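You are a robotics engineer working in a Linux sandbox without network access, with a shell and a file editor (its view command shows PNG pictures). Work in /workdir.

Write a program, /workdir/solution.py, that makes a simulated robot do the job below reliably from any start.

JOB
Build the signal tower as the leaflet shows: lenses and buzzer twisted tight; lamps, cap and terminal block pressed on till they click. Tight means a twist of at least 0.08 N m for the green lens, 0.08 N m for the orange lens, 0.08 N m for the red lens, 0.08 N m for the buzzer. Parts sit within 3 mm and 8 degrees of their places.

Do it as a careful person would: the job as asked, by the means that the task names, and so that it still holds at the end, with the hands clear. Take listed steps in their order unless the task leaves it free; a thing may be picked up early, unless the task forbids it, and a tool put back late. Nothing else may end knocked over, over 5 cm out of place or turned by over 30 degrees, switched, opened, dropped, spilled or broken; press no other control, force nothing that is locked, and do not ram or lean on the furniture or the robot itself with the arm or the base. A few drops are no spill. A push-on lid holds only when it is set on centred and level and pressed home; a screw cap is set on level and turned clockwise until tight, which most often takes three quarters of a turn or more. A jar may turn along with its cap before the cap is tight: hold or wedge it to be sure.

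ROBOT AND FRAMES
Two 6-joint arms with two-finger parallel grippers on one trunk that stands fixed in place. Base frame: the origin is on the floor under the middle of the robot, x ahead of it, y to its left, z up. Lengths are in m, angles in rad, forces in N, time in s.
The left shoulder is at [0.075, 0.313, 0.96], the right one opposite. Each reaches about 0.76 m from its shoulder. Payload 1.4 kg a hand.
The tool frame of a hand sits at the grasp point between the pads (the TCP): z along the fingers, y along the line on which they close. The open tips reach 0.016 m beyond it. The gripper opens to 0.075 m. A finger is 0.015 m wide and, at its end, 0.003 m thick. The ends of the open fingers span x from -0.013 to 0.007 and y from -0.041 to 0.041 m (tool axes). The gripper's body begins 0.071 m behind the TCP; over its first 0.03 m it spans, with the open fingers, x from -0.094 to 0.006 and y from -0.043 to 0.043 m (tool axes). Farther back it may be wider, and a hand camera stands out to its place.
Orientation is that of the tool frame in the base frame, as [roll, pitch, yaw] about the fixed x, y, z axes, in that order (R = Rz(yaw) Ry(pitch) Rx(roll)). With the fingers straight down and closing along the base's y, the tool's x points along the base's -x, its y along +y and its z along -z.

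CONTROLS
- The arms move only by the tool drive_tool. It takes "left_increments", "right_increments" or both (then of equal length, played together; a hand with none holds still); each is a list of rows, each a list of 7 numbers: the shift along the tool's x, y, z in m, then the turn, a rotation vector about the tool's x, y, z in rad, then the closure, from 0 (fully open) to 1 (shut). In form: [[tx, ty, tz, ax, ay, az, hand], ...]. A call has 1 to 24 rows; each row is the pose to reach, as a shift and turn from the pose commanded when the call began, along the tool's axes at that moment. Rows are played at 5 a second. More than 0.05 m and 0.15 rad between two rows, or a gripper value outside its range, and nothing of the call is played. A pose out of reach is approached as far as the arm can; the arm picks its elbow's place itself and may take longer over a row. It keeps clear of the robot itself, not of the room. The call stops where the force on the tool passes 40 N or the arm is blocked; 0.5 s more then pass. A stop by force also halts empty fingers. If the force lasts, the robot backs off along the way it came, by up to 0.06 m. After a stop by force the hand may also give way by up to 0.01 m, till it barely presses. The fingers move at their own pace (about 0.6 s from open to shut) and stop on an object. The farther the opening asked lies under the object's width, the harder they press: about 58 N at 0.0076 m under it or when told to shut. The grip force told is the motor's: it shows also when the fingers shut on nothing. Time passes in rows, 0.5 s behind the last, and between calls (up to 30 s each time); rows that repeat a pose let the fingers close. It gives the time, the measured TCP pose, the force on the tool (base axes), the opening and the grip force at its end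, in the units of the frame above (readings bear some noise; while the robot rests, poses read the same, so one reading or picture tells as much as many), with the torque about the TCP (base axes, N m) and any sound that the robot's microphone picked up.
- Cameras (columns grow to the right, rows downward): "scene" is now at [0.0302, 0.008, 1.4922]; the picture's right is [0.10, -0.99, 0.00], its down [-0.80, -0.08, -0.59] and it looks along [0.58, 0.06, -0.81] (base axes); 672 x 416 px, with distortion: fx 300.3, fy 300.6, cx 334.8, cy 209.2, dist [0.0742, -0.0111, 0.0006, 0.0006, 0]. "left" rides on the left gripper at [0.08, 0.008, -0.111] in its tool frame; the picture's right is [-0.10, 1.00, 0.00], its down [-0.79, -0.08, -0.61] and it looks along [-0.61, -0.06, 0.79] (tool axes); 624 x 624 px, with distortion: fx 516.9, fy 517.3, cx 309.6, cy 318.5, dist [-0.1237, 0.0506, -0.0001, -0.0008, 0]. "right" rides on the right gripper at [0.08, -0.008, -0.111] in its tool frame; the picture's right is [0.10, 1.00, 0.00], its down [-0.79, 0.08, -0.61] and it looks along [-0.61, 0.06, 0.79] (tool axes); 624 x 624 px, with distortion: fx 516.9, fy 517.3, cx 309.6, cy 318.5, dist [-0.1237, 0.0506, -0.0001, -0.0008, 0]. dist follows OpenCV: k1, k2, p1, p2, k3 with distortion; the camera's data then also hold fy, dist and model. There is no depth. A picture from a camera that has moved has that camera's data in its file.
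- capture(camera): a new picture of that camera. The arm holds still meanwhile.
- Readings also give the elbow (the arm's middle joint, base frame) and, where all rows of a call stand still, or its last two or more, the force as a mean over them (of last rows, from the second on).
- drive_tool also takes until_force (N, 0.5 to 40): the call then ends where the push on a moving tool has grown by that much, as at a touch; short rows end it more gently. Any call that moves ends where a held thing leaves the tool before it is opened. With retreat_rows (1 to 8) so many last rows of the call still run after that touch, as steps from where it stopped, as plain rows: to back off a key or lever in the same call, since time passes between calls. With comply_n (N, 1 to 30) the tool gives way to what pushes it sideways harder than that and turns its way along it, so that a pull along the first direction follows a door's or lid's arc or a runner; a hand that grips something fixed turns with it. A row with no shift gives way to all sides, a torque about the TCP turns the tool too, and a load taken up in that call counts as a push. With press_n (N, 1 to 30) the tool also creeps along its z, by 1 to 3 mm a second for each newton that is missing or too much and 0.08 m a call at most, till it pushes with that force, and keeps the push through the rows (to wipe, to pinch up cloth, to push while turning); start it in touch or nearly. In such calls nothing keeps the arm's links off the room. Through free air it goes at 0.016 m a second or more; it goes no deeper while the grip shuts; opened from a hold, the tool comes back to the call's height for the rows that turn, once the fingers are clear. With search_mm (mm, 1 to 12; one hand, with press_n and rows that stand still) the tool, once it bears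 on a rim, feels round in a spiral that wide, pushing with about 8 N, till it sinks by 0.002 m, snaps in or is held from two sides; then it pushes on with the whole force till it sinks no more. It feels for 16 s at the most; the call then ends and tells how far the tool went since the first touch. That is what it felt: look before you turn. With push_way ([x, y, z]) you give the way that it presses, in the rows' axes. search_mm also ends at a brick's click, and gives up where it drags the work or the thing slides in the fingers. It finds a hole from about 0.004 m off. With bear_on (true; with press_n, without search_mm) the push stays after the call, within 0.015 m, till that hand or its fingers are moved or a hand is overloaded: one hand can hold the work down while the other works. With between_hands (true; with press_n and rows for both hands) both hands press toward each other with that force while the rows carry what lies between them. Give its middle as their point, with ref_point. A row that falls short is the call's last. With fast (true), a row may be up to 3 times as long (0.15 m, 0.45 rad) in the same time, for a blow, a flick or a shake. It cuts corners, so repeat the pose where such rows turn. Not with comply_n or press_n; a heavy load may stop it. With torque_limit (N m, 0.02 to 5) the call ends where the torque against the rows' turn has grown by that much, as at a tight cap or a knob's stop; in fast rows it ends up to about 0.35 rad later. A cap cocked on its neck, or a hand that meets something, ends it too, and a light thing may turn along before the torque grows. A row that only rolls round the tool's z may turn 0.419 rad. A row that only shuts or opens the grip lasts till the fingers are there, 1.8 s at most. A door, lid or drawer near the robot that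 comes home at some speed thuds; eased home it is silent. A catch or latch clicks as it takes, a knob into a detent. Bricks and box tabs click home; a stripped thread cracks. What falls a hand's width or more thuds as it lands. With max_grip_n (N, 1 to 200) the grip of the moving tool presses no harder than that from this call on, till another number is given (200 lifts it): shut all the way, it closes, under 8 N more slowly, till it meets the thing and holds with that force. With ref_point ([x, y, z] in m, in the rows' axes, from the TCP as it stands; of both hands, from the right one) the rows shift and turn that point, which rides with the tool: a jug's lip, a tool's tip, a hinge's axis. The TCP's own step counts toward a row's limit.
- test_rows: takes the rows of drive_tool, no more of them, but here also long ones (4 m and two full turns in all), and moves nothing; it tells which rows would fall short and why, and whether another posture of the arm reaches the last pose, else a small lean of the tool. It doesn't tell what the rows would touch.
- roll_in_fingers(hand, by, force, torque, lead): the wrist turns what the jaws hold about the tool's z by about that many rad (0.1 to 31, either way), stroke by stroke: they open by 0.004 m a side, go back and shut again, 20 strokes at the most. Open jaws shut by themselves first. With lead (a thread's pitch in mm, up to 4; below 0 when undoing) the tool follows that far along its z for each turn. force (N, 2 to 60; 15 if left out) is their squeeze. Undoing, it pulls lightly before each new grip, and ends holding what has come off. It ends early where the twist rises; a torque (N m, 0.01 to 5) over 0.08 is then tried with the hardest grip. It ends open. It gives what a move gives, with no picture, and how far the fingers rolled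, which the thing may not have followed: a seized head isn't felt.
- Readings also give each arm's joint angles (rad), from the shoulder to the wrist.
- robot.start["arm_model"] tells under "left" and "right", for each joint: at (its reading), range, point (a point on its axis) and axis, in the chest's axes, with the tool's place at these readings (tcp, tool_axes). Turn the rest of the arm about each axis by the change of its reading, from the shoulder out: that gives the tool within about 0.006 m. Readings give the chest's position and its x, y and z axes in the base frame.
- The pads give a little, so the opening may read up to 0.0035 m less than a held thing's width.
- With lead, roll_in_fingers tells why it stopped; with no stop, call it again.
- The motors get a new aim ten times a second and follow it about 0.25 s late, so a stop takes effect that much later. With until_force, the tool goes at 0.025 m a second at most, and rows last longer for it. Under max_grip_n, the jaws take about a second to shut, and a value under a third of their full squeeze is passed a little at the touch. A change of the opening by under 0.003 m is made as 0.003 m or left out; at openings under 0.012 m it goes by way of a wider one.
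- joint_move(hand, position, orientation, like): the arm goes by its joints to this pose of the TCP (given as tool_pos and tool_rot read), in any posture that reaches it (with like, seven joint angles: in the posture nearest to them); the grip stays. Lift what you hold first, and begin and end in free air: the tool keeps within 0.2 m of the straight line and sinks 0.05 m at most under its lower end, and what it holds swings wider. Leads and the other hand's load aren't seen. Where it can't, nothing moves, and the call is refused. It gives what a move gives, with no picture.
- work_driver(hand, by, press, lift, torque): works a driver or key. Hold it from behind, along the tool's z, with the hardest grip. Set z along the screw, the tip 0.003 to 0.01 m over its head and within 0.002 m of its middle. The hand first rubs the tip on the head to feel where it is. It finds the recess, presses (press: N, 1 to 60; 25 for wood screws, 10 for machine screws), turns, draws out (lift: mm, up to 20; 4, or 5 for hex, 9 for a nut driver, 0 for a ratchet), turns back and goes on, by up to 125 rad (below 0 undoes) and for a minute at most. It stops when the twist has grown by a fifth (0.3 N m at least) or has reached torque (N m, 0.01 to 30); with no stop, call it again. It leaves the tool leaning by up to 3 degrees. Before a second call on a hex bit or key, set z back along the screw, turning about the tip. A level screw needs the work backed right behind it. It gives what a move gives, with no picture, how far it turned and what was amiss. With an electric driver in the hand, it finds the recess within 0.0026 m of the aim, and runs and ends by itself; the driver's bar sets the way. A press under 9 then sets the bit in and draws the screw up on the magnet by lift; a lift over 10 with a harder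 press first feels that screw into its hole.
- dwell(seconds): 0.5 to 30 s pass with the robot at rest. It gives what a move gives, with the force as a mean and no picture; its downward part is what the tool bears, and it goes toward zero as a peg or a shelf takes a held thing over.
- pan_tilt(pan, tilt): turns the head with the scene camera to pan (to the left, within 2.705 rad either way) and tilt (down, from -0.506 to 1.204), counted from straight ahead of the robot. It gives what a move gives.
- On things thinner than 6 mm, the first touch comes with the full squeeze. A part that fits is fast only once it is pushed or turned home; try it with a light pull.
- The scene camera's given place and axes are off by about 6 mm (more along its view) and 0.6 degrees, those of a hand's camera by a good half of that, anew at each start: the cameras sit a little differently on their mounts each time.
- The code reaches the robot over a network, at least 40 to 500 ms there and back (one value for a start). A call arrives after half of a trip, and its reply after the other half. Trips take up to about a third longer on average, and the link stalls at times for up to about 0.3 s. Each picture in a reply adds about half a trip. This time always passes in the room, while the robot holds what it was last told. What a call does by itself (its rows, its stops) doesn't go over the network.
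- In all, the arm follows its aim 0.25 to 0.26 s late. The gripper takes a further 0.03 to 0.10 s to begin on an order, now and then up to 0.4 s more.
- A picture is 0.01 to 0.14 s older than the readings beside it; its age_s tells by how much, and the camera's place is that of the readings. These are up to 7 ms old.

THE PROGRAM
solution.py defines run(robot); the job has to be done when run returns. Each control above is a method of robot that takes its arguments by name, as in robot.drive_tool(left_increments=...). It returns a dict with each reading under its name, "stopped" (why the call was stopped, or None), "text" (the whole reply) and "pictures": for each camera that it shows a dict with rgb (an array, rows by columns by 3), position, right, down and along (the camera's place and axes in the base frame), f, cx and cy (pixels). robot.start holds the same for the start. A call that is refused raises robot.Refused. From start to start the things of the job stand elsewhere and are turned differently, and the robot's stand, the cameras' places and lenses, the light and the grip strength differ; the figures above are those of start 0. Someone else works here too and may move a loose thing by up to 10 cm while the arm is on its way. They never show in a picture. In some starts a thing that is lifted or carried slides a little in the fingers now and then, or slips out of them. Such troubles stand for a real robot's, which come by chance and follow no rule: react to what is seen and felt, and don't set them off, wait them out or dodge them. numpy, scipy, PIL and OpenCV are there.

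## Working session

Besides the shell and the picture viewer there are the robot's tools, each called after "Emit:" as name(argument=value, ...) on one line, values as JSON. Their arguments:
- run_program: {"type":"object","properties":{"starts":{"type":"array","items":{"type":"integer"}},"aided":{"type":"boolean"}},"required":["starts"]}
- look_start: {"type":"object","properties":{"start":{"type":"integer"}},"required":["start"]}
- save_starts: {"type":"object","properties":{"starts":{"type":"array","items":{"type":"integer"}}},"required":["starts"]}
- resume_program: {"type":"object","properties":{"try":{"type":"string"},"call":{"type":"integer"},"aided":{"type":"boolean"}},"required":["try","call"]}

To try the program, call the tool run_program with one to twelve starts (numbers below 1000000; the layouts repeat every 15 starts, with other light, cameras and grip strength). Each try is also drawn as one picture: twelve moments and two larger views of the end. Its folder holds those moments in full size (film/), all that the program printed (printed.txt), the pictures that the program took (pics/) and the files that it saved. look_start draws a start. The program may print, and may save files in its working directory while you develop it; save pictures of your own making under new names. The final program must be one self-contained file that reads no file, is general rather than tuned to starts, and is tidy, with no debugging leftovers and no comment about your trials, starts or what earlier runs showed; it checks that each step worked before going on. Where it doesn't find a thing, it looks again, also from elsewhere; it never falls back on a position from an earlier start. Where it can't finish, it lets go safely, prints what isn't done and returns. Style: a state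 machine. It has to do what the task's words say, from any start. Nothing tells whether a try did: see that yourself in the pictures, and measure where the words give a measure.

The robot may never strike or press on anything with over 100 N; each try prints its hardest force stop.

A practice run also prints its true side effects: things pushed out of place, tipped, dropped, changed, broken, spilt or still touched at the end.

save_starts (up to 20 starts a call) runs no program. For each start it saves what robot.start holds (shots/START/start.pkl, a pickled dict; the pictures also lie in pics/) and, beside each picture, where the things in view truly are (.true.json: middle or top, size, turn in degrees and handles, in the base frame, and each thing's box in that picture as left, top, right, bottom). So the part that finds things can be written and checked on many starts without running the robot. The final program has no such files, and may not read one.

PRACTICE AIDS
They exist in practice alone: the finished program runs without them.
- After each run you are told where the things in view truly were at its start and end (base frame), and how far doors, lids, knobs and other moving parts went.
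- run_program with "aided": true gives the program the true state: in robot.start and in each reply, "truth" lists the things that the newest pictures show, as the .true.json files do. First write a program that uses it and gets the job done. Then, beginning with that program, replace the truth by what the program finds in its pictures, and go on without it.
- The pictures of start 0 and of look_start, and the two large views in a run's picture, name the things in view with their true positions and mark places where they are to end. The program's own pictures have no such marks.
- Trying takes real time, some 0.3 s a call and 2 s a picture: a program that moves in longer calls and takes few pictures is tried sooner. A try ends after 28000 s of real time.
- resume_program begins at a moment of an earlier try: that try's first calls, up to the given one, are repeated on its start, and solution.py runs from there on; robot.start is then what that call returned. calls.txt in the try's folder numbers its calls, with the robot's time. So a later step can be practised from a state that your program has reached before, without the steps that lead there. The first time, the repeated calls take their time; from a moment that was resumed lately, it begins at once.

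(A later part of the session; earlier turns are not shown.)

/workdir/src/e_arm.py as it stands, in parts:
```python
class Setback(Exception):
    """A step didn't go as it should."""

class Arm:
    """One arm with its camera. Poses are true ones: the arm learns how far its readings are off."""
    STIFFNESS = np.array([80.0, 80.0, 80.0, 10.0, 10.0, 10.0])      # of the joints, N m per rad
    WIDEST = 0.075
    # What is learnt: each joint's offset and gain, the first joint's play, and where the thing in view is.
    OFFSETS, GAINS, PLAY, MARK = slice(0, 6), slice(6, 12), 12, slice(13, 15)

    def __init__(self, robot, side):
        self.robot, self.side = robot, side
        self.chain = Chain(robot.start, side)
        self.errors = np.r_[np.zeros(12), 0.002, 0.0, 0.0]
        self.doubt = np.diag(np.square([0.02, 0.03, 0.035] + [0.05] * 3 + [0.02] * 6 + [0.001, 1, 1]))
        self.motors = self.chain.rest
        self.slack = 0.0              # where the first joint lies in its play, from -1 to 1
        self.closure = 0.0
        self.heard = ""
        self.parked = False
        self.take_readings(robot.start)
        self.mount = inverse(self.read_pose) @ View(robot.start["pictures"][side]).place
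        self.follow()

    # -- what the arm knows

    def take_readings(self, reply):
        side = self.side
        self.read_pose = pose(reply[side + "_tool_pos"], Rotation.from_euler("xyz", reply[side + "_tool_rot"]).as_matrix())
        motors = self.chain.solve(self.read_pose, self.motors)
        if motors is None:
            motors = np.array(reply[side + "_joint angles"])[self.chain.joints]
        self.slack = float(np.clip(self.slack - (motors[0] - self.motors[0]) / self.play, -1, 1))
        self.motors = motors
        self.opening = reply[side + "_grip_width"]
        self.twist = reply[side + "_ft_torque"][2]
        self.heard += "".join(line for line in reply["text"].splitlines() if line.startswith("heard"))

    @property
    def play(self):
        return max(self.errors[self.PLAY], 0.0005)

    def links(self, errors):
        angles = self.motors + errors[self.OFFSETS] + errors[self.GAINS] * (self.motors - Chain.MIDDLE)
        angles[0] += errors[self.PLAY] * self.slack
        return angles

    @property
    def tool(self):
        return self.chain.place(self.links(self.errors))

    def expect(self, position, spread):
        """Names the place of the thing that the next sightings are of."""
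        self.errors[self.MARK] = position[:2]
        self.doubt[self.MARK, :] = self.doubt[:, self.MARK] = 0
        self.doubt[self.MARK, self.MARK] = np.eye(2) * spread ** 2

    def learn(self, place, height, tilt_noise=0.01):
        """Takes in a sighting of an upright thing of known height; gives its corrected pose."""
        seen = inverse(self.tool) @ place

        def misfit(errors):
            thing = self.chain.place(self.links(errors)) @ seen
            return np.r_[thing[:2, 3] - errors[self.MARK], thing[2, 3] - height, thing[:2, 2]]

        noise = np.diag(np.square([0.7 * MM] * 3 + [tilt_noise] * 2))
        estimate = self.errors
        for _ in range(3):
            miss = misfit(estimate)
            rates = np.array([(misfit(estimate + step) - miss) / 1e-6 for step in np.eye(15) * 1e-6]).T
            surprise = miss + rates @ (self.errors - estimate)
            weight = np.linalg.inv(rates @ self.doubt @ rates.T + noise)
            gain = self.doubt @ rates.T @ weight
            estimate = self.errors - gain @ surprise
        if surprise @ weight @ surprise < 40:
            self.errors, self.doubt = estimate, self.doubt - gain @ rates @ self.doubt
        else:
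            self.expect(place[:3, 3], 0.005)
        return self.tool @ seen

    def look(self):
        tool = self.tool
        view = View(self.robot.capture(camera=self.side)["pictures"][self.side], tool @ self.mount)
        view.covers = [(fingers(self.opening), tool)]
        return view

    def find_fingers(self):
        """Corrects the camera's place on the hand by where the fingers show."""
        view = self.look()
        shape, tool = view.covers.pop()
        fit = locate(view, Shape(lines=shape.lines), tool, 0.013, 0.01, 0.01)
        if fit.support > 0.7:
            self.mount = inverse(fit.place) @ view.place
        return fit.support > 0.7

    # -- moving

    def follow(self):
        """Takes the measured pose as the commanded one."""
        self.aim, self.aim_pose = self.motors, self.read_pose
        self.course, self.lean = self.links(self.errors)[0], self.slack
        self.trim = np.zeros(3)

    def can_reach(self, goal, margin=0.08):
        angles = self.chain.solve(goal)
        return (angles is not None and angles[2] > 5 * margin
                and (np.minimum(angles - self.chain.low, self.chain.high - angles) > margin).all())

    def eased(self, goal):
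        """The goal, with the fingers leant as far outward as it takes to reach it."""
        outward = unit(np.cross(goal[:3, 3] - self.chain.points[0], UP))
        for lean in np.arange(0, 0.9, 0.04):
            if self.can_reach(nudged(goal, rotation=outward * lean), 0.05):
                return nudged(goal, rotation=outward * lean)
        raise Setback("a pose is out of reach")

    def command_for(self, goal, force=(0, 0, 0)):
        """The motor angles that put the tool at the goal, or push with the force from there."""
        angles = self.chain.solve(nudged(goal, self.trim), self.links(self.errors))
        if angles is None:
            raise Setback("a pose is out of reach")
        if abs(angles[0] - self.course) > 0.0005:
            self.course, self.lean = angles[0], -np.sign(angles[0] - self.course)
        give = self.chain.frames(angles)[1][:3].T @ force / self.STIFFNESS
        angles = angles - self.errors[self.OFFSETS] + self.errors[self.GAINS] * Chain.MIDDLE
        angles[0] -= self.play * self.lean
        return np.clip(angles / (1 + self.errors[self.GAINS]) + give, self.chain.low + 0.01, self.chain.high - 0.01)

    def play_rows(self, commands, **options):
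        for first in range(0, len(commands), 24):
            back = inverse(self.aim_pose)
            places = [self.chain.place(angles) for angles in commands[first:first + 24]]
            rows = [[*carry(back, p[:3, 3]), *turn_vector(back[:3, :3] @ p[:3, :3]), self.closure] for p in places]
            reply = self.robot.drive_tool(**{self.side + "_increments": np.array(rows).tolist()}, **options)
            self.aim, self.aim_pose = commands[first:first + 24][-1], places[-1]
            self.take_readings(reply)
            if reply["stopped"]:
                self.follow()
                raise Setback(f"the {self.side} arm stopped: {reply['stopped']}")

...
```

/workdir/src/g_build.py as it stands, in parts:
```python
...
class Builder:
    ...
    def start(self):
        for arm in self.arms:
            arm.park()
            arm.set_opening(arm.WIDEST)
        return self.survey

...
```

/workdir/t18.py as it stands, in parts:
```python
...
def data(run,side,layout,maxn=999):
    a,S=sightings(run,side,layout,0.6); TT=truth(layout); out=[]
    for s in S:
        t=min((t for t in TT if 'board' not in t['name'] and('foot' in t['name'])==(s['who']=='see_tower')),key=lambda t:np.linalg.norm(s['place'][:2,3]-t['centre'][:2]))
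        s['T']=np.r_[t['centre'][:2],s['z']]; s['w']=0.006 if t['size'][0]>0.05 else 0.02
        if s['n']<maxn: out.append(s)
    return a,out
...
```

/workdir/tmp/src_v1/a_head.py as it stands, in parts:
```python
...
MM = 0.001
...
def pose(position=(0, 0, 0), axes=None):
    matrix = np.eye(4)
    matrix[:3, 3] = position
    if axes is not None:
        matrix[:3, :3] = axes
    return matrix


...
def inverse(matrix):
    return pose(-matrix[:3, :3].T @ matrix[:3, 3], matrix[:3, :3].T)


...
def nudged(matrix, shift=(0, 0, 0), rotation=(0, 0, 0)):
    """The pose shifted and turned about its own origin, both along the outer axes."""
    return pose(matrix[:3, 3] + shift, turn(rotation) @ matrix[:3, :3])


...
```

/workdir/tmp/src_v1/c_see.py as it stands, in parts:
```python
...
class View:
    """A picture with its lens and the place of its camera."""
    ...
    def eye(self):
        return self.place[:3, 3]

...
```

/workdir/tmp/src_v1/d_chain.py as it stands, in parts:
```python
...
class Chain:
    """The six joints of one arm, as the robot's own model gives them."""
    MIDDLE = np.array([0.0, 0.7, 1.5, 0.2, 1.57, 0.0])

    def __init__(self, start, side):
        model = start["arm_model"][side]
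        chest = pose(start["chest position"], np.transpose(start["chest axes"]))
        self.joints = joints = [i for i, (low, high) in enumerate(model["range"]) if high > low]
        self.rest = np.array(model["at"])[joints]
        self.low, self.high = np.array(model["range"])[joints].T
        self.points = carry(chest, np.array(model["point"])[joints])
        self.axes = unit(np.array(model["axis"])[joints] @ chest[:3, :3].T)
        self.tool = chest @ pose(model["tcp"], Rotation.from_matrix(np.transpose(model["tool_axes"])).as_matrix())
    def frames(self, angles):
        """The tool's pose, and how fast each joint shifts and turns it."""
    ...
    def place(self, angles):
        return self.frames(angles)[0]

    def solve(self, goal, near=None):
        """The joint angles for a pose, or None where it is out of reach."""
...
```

```bash
cd /workdir && python3 - <<'EOF'
p='src/e_arm.py'; s=open(p).read()
a=s.index('class Arm:'); b=s.index('    def look(self):')
s=s[:a]+'''class Arm:
    """One arm with its camera. Poses are true ones: the arm learns how far its readings are off."""
    STIFFNESS = np.array([80.0, 80.0, 80.0, 10.0, 10.0, 10.0])      # of the joints, N m per rad
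    WIDEST = 0.075
    # What is learnt: each joint's offset and gain, the first joint's play, the shift of the
    # arm's base, and where the thing in view is.
    OFFSETS, GAINS, PLAY, BASE, MARK = slice(0, 6), slice(6, 12), 12, slice(13, 16), slice(16, 18)
    SPREAD = np.array([0.02, 0.035, 0.04] + [0.055] * 3 + [0.02] * 6 + [0.001] + [0.01] * 3 + [1, 1])
    WANDER = np.array([0.0] * 3 + [0.001] * 3 + [0.0] * 7 + [0.2 * MM] * 3 + [0, 0])

    def __init__(self, robot, side):
        self.robot, self.side = robot, side
        self.chain = Chain(robot.start, side)
        self.errors = np.zeros(18)
        self.errors[self.PLAY] = 0.002
        # Amid its workspace the tool is read nearly right, whatever the joints' offsets are.
        spread = np.diag(self.SPREAD)
        spread[self.BASE, self.OFFSETS] = -self.chain.frames(Chain.MIDDLE)[1][:3] * self.SPREAD[self.OFFSETS]
        self.doubt = spread @ spread.T
        self.motors = self.chain.rest
        self.slack = 0.0              # where the first joint lies in its play, from -1 to 1
        self.closure = 0.0
        self.heard = ""
        self.parked = False
        self.take_readings(robot.start)
        self.mount = inverse(self.read_pose) @ View(robot.start["pictures"][side]).place
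        self.follow()

    # -- what the arm knows

    def take_readings(self, reply):
        side = self.side
        self.read_pose = pose(reply[side + "_tool_pos"], Rotation.from_euler("xyz", reply[side + "_tool_rot"]).as_matrix())
        angles = np.array(reply[side + "_joint angles"])[self.chain.joints]
        motors = self.chain.solve(self.read_pose, angles)
        if motors is None:
            motors = angles
        self.slack = float(np.clip(self.slack - (motors[0] - self.motors[0]) / self.play, -1, 1))
        self.motors = motors
        self.opening = reply[side + "_grip_width"]
        self.twist = reply[side + "_ft_torque"][2]
        self.heard += "".join(line for line in reply["text"].splitlines() if line.startswith("heard"))

    @property
    def play(self):
        return max(self.errors[self.PLAY], 0.0005)

    def links(self, errors):
        angles = self.motors + errors[self.OFFSETS] + errors[self.GAINS] * (self.motors - Chain.MIDDLE)
        angles[0] += errors[self.PLAY] * self.slack
        return angles

    def motors_for(self, links):
        return (links - self.errors[self.OFFSETS] + self.errors[self.GAINS] * Chain.MIDDLE) / (1 + self.errors[self.GAINS])

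    def tool_by(self, errors):
        return pose(errors[self.BASE]) @ self.chain.place(self.links(errors))

    @property
    def tool(self):
        return self.tool_by(self.errors)

    def expect(self, position, spread):
        """Names the place of the thing that the next sightings are of."""
        self.errors[self.MARK] = position[:2]
        self.doubt[self.MARK, :] = self.doubt[:, self.MARK] = 0
        self.doubt[self.MARK, self.MARK] = np.eye(2) * spread ** 2

    def learn(self, place, height, tilt_noise=0.008):
        """Takes in a sighting of an upright thing of known height; gives its corrected pose."""
        seen = inverse(self.tool) @ place

        def misfit(errors):
            thing = self.tool_by(errors) @ seen
            return np.r_[thing[:2, 3] - errors[self.MARK], thing[2, 3] - height, thing[:2, 2]]

        doubt = self.doubt + np.diag(self.WANDER ** 2)
        noise = np.diag(np.square([0.7 * MM] * 3 + [tilt_noise] * 2))
        estimate = self.errors
        for _ in range(3):
            miss = misfit(estimate)
            rates = np.array([(misfit(estimate + step) - miss) / 1e-6 for step in np.eye(18) * 1e-6]).T
            surprise = miss + rates @ (self.errors - estimate)
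            weight = np.linalg.inv(rates @ doubt @ rates.T + noise)
            gain = doubt @ rates.T @ weight
            estimate = self.errors - gain @ surprise
        self.chi = surprise @ weight @ surprise
        if surprise @ weight @ surprise < 40:
            self.errors, self.doubt = estimate, doubt - gain @ rates @ doubt
        else:
            self.expect(place[:3, 3], 0.005)
        return self.tool @ seen

'''+s[b:]
a=s.index('    def can_reach('); b=s.index('    def eased(')
s=s[:a]+'''    def can_reach(self, goal, margin=0.08):
        """Whether the joints take the tool there, this far from their limits and from a straight elbow."""
        links = self.chain.solve(nudged(goal, -self.errors[self.BASE]))
        if links is None:
            return False
        motors = self.motors_for(links)
        return bool(min(links[2], motors[2]) > Chain.STRAIGHT + 2 * margin
                    and (np.minimum(motors - self.chain.low, self.chain.high - motors) > margin).all())

'''+s[b:]
a=s.index('        angles = self.chain.solve(nudged(goal, self.trim)'); b=s.index('    def play_rows(')
s=s[:a]+'''        links = self.chain.solve(nudged(goal, self.trim - self.errors[self.BASE]), self.links(self.errors))
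        if links is None:
            raise Setback("a pose is out of reach")
        if abs(links[0] - self.course) > 0.0005:
            self.course, self.lean = links[0], -np.sign(links[0] - self.course)
        motors = self.motors_for(links) + self.chain.frames(links)[1][:3].T @ force / self.STIFFNESS
        motors[0] -= self.play * self.lean
        return np.clip(motors, self.chain.low + 0.01, self.chain.high - 0.01)

'''+s[b:]
open(p,'w').write(s)
p='src/d_chain.py'; s=open(p).read()
s=s.replace('''1.57, 0.0])
''','''1.57, 0.0])
    STRAIGHT = 0.25       # the elbow's angle in the stretched arm
''')
open(p,'w').write(s)
EOF
cat > t19.py <<'EOF'
from t18 import *
for run,side,lay,mx in (('014_start1','right',1,66),('014_start1','left',1,72),('012','right',0,999),('014_start3','right',3,999),('014_start3','left',3,999),('014_start4','right',4,999),('014_start4','left',4,999)):
    a,S=data(run,side,lay,mx); last=None; out=[]
    for s in S:
        if s['n']==15 and lay==1: continue
        a.slack=float(np.clip(a.slack-(s['q'][0]-a.motors[0])/a.play,-1,1)); a.motors=s['q']
        if last is None or np.linalg.norm(last-s['T'][:2])>0.01: a.expect(s['T'],0.006); mark=s['T'][:2]
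        last=s['T'][:2]; P=a.tool@s['mount']@s['seen']; e=np.r_[P[:2,3]-a.errors[a.MARK],P[2,3]-s['z']]
        a.learn(P,s['z'],0.008 if s['w']<0.01 else 0.03); out.append('%.0f/%.1f(%.0f)'%(np.linalg.norm(e)*1e3,np.degrees(np.hypot(*P[:2,2])),a.chi))
    print(run,side,*out); print('    ',np.degrees(a.errors[:6]).round(1),(a.errors[a.BASE]*1e3).round(0),(a.chain.frames(Chain.MIDDLE)[1][:3]@a.errors[:6]*1e3).round(0))
EOF
python3 t19.py
```

```text
014_start1 right 18/5.1(3) 3/0.3(3) 7/0.7(10) 2/0.8(3) 1/0.3(2) 1/0.3(1) 1/0.1(1) 16/0.7(3) 2/1.0(3) 1/0.9(3) 2/0.2(1) 2/0.3(6) 1/0.2(3) 1/0.2(2) 7/0.2(1) 1/0.1(2) 2/0.1(3) 2/0.1(1) 1/0.5(2) 1/0.4(1) 4/0.4(12) 1/0.4(2) 2/0.4(2) 2/0.2(5)
     [-0.8  1.6 -3.4 -2.2 -1.5  4.5] [-28.  -3.   1.] [23.  0. 12.]
014_start1 left 6/2.1(0) 2/0.5(1) 1/0.5(1) 1/0.2(1) 3/2.1(2) 1/2.1(2) 3/0.3(0) 1/0.9(4) 2/0.9(8) 1/0.9(4) 1/0.6(2) 1/0.6(2) 1/0.4(1)
     [-0.4 -0.7  0.9  1.8 -1.3 -2.1] [10.  0. -1.] [-10.   1.  -4.]
012 right 2/0.5(0) 1/0.7(1) 2/0.7(1) 1/0.1(1) 2/1.3(1) 2/0.8(2) 1/0.9(1) 1/0.6(1) 1/0.3(1) 1/0.4(1) 1/0.3(1) 0/0.5(1) 1/0.1(0)
     [ 0.2 -0.3  0.9 -0.8  1.4  2. ] [-2.  2.  2.] [-1. -1. -1.]
014_start3 right 2/0.6(0) 1/0.4(0) 1/0.7(2) 0/0.2(0)
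     [ 0.1  0.3  0.2 -0.4 -0.   1.2] [-1. -3.  3.] [ 0.  2. -3.]
014_start3 left 5/0.8(0) 2/0.5(1) 2/0.7(1) 1/0.1(0)
     [ 0.   0.5 -0.4 -0.9 -0.7 -1.9] [-5.  2.  4.] [ 5. -1.  0.]
014_start4 right 19/4.3(2) 1/0.3(0) 1/0.3(1) 1/0.1(1) 2/0.7(0) 1/0.5(2) 0/0.5(0) 1/0.6(1) 1/0.5(1) 2/0.5(4) 1/0.3(1) 1/0.3(1)
     [ 0.2  0.6  0.6  2.4  1.2 -1. ] [11.  2.  4.] [-13.  -2. -15.]
014_start4 left 6/0.8(0) 2/0.9(1) 1/0.3(0) 0/0.1(0)
     [ 0.1  0.3 -0.4 -0.8  1.4  1.8] [-6. -2.  3.] [4. 2. 1.]
```

```bash
cd /workdir && ls -la . src runs | head -120 && wc -l src/*.py && cat mk.py devrun.py
```

```text
.:
total 244
drwxr-xr-x  8 agent agent  4096 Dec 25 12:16 .
drwxr-xr-x 22 root  root   4096 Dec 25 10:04 ..
-rw-r--r--  1 agent agent  1778 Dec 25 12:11 cal.py
-rw-r--r--  1 agent agent   761 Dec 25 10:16 crop.py
-rw-r--r--  1 agent agent  2659 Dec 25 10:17 devlib.py
-rw-r--r--  1 agent agent  3996 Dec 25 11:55 devrun.py
-rw-r--r--  1 agent agent  1409 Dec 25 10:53 dv.py
-rw-r--r--  1 agent agent  1950 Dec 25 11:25 exp.py
-rw-r--r--  1 agent agent  1198 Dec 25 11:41 exp2.py
-rw-r--r--  1 agent agent   765 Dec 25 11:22 fv.py
-rw-r--r--  1 agent agent  2273 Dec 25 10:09 kin.py
-rwxr-xr-x  1 agent agent   150 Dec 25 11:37 lg.sh
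-rw-r--r--  1 agent agent   847 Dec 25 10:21 lm.py
-rw-r--r--  1 agent agent  1604 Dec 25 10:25 m1.py
-rw-r--r--  1 agent agent  4022 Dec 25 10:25 m2.py
-rw-r--r--  1 agent agent  6582 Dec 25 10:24 meas.py
-rw-r--r--  1 agent agent   179 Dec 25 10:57 mk.py
-rw-r--r--  1 agent agent   706 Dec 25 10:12 mont.py
drwxr-xr-x  2 agent agent  4096 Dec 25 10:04 pics
drwxr-xr-x 27 agent agent  4096 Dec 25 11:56 runs
drwxr-xr-x 17 agent agent  4096 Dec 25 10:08 shots
-rw-r--r--  1 agent agent 64336 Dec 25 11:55 solution.py
drwxr-xr-x  2 agent agent  4096 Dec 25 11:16 src
drwxr-xr-x  3 agent agent  4096 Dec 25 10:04 start0
-rw-r--r--  1 agent agent  1028 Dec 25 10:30 t1.py
-rw-r--r--  1 agent agent  2688 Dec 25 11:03 t10.py
-rw-r--r--  1 agent agent   876 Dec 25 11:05 t11.py
-rw-r--r--  1 agent agent  1469 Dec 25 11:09 t12.py
-rw-r--r--  1 agent agent   560 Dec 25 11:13 t13.py
-rw-r--r--  1 agent agent   208 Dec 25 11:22 t14.py
-rw-r--r--  1 agent agent  1253 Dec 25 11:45 t15.py
-rw-r--r--  1 agent agent   661 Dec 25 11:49 t16.py
-rw-r--r--  1 agent agent   766 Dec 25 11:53 t17.py
-rw-r--r--  1 agent agent  1679 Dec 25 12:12 t18.py
-rw-r--r--  1 agent agent   964 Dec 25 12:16 t19.py
-rw-r--r--  1 agent agent   885 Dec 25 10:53 t2.py
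-rw-r--r--  1 agent agent   690 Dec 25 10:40 t3.py
-rw-r--r--  1 agent agent  1580 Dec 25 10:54 t4.py
-rw-r--r--  1 agent agent   497 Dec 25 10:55 t5.py
-rw-r--r--  1 agent agent   707 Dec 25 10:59 t6.py
-rw-r--r--  1 agent agent   478 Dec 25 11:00 t7.py
-rw-r--r--  1 agent agent   445 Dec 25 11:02 t8.py
-rw-r--r--  1 agent agent  1452 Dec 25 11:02 t9.py
drwxr-xr-x  3 agent agent  4096 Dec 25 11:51 tmp
-rw-r--r--  1 agent agent   807 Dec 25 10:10 vis.py

runs:
total 108
drwxr-xr-x 27 agent agent 4096 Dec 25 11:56 .
drwxr-xr-x  8 agent agent 4096 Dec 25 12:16 ..
drwxr-xr-x  4 agent agent 4096 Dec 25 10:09 002_start0
drwxr-xr-x  4 agent agent 4096 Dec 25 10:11 003_start0
drwxr-xr-x  4 agent agent 4096 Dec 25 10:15 004_start0
drwxr-xr-x  4 agent agent 4096 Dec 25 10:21 005_start0
drwxr-xr-x  4 agent agent 4096 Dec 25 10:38 006_start13
drwxr-xr-x  4 agent agent 4096 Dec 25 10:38 006_start2
drwxr-xr-x  4 agent agent 4096 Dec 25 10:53 006_start5
drwxr-xr-x  4 agent agent 4096 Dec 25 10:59 007_start13
drwxr-xr-x  4 agent agent 4096 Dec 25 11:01 008_start15
drwxr-xr-x  4 agent agent 4096 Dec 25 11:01 008_start16
drwxr-xr-x  4 agent agent 4096 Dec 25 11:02 008_start17
drwxr-xr-x  4 agent agent 4096 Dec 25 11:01 008_start18
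drwxr-xr-x  4 agent agent 4096 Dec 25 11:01 008_start19
drwxr-xr-x  4 agent agent 4096 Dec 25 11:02 008_start20
drwxr-xr-x  4 agent agent 4096 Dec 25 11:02 008_start21
drwxr-xr-x  4 agent agent 4096 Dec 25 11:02 008_start22
drwxr-xr-x  4 agent agent 4096 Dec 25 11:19 009_start0
drwxr-xr-x  4 agent agent 4096 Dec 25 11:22 010_start0
drwxr-xr-x  4 agent agent 4096 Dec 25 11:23 011_start0
drwxr-xr-x  4 agent agent 4096 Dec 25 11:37 012_start0
drwxr-xr-x  4 agent agent 4096 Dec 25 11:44 013_start0
drwxr-xr-x  4 agent agent 4096 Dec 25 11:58 014_start0
drwxr-xr-x  4 agent agent 4096 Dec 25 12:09 014_start1
drwxr-xr-x  4 agent agent 4096 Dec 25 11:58 014_start3
drwxr-xr-x  4 agent agent 4096 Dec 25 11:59 014_start4

src:
total 84
drwxr-xr-x 2 agent agent  4096 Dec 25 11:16 .
drwxr-xr-x 8 agent agent  4096 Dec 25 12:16 ..
-rw-r--r-- 1 agent agent  2090 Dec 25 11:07 a_head.py
-rw-r--r-- 1 agent agent  8281 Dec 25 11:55 b_shape.py
-rw-r--r-- 1 agent agent 10596 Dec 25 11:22 c_see.py
-rw-r--r-- 1 agent agent  5674 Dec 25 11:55 c_survey.py
-rw-r--r-- 1 agent agent  2263 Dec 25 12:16 d_chain.py
-rw-r--r-- 1 agent agent 10565 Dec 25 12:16 e_arm.py
-rw-r--r-- 1 agent agent  3023 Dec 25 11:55 f_steps.py
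-rw-r--r-- 1 agent agent 18844 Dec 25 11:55 g_build.py
   75 src/a_head.py
  142 src/b_shape.py
  204 src/c_see.py
  104 src/c_survey.py
   47 src/d_chain.py
  222 src/e_arm.py
   73 src/f_steps.py
  400 src/g_build.py
 1267 total
import sys,glob
# mk.py file... : solution.py = src + given dev files
open('solution.py','w').write('\n'.join(open(f).read() for f in sorted(glob.glob('src/*.py'))+sys.argv[1:]))


# ================= dev only
import pickle, time, traceback, os
LOGF=open('dev.txt','w'); FITS=[]; CNT=dict(pic=0,call=0); B=None
def fmt(x):
    if isinstance(x,np.ndarray) and x.shape==(6,): return '[%.1f %.1f %.1f|%.1f %.1f %.1f]'%(*(x[:3]*1e3),*np.degrees(x[3:]))
    if isinstance(x,np.ndarray): return '['+' '.join('%.1f'%v for v in x.ravel()*1e3)+']'
    if isinstance(x,float): return '%.3g'%x
    return str(x)
def note(*a): print(*map(fmt,a),file=LOGF,flush=True)
def keep(view,shape,guess,f,args,who,t):
    FITS.append(dict(n=len(FITS),pic=CNT['pic'],who=who,cam=view.place,side=CNT.get('side'),shape=vars(shape),covers=[(vars(s),p.copy()) for s,p in view.covers],guess=guess.copy(),place=f.place,args=args,support=f.support,score=f.score,step=B.done))
    note('  fit',len(FITS)-1,who,difference(f.place,guess),'sup %.2f sc %.2f n %d %.1fs'%(f.support,f.score,f.count,time.process_time()-t)); return f
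_locate=locate
def locate(view,shape,guess,shift,tilt,spin=0.0,**k):
    t=time.process_time(); return keep(view,shape,guess,_locate(view,shape,guess,shift,tilt,spin,**k),(shift,tilt,spin),traceback.extract_stack(limit=2)[0].name,t)
_refine=refine
def refine(view,shape,place,guess,*a,**k):
    t=time.process_time(); f=_refine(view,shape,place,guess,*a,**k); who=traceback.extract_stack(limit=2)[0].name
    return keep(view,shape,guess,f,None,who,t) if who in('check',) else f
SKIP=('stops so far','left_','right_','chest','head','time','left joints','right joints')
class Wrap:
    def __init__(s,r): s.r=r; s.start=r.start; s.Refused=r.Refused; s.last=None
    def __getattr__(s,name):
        def call(**k):
            CNT['call']+=1; r=getattr(s.r,name)(**k)
            if name=='capture':
                CNT['pic']+=1; CNT['side']=k['camera']; s.truth=r.get('truth')
                if k['camera']=='scene': note('  scene pic',CNT['pic'])
            else:
                s.last=r; extra=[l[:90] for l in r['text'].split('\n') if not l.startswith(SKIP)]
                if extra: note('  !!',CNT['call'],name,extra,*([] if not B.plan else ['tool',B.arm.tool[:3,3],'w',r[B.arm.side+'_grip_width']]))
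            return r
        return call
def wrap_state(name):
    f=getattr(Builder,name)
    def g(self):
        note('##',name,self.done,self.step.kind.name,'call',CNT['call'],'foot',self.foot[:2,3])
        try: r=f(self)
        except Exception as e: note('  XX',name,self.done,self.step.kind.name,repr(e)[:130]); raise
        if name in('choose','approach') and self.plan: note('  plan',self.arm.side,self.plan.pitch,self.plan.take,self.plan.put,'part',self.part[:3,3],yaw_of(self.part))
        if name in('take','line_up','seat','press','back_off') and self.held is not None: state(self,name)
        return r
    setattr(Builder,name,g)
_settle=Arm.settle
def settle(self,goal,*a,**k):
    c=CNT['call']; _settle(self,goal,*a,**k); note('  settle',CNT['call']-c,difference(self.tool,goal),'trim',self.trim)
Arm.settle=settle
_push=Arm.push
def push(self,goal,force):
    r=_push(self,goal,force); state(B,'push %d %s'%(force,r)); return r
Arm.push=push
_relax=Arm.relax
def relax(self):
    if traceback.extract_stack(limit=2)[0].name=='twist': state(B,'stroke')
    _relax(self)
Arm.relax=relax
def state(b,tag):
    a=b.arm; r=b.robot.last; s=a.side
    d=difference(a.tool@b.held,b.tool_for(0)@b.held)
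    note('   ',tag,d,'F',r[s+'_wrist_force'],'Tz',r[s+'_ft_torque'][2],'w',r[s+'_grip_width'],r[s+'_grip_force'])
def run(robot):
    global B
    for n in STATES:
        if hasattr(Builder,n): wrap_state(n)
    b=B=Builder(Wrap(robot))
    try: PREP(b); b.run()
    finally:
        for a in b.arms: note(a.side,'off',np.degrees(a.errors[:6]).round(1).tolist(),'gain',(a.errors[6:12]*100).round(1).tolist(),'play',a.errors[12])
        note('END done',b.done); pickle.dump(FITS,open('fits.pkl','wb'))
STATES='start survey calibrate choose approach take bring line_up seat press back_off twist release check recover give_up'.split()
def PREP(b): pass
```

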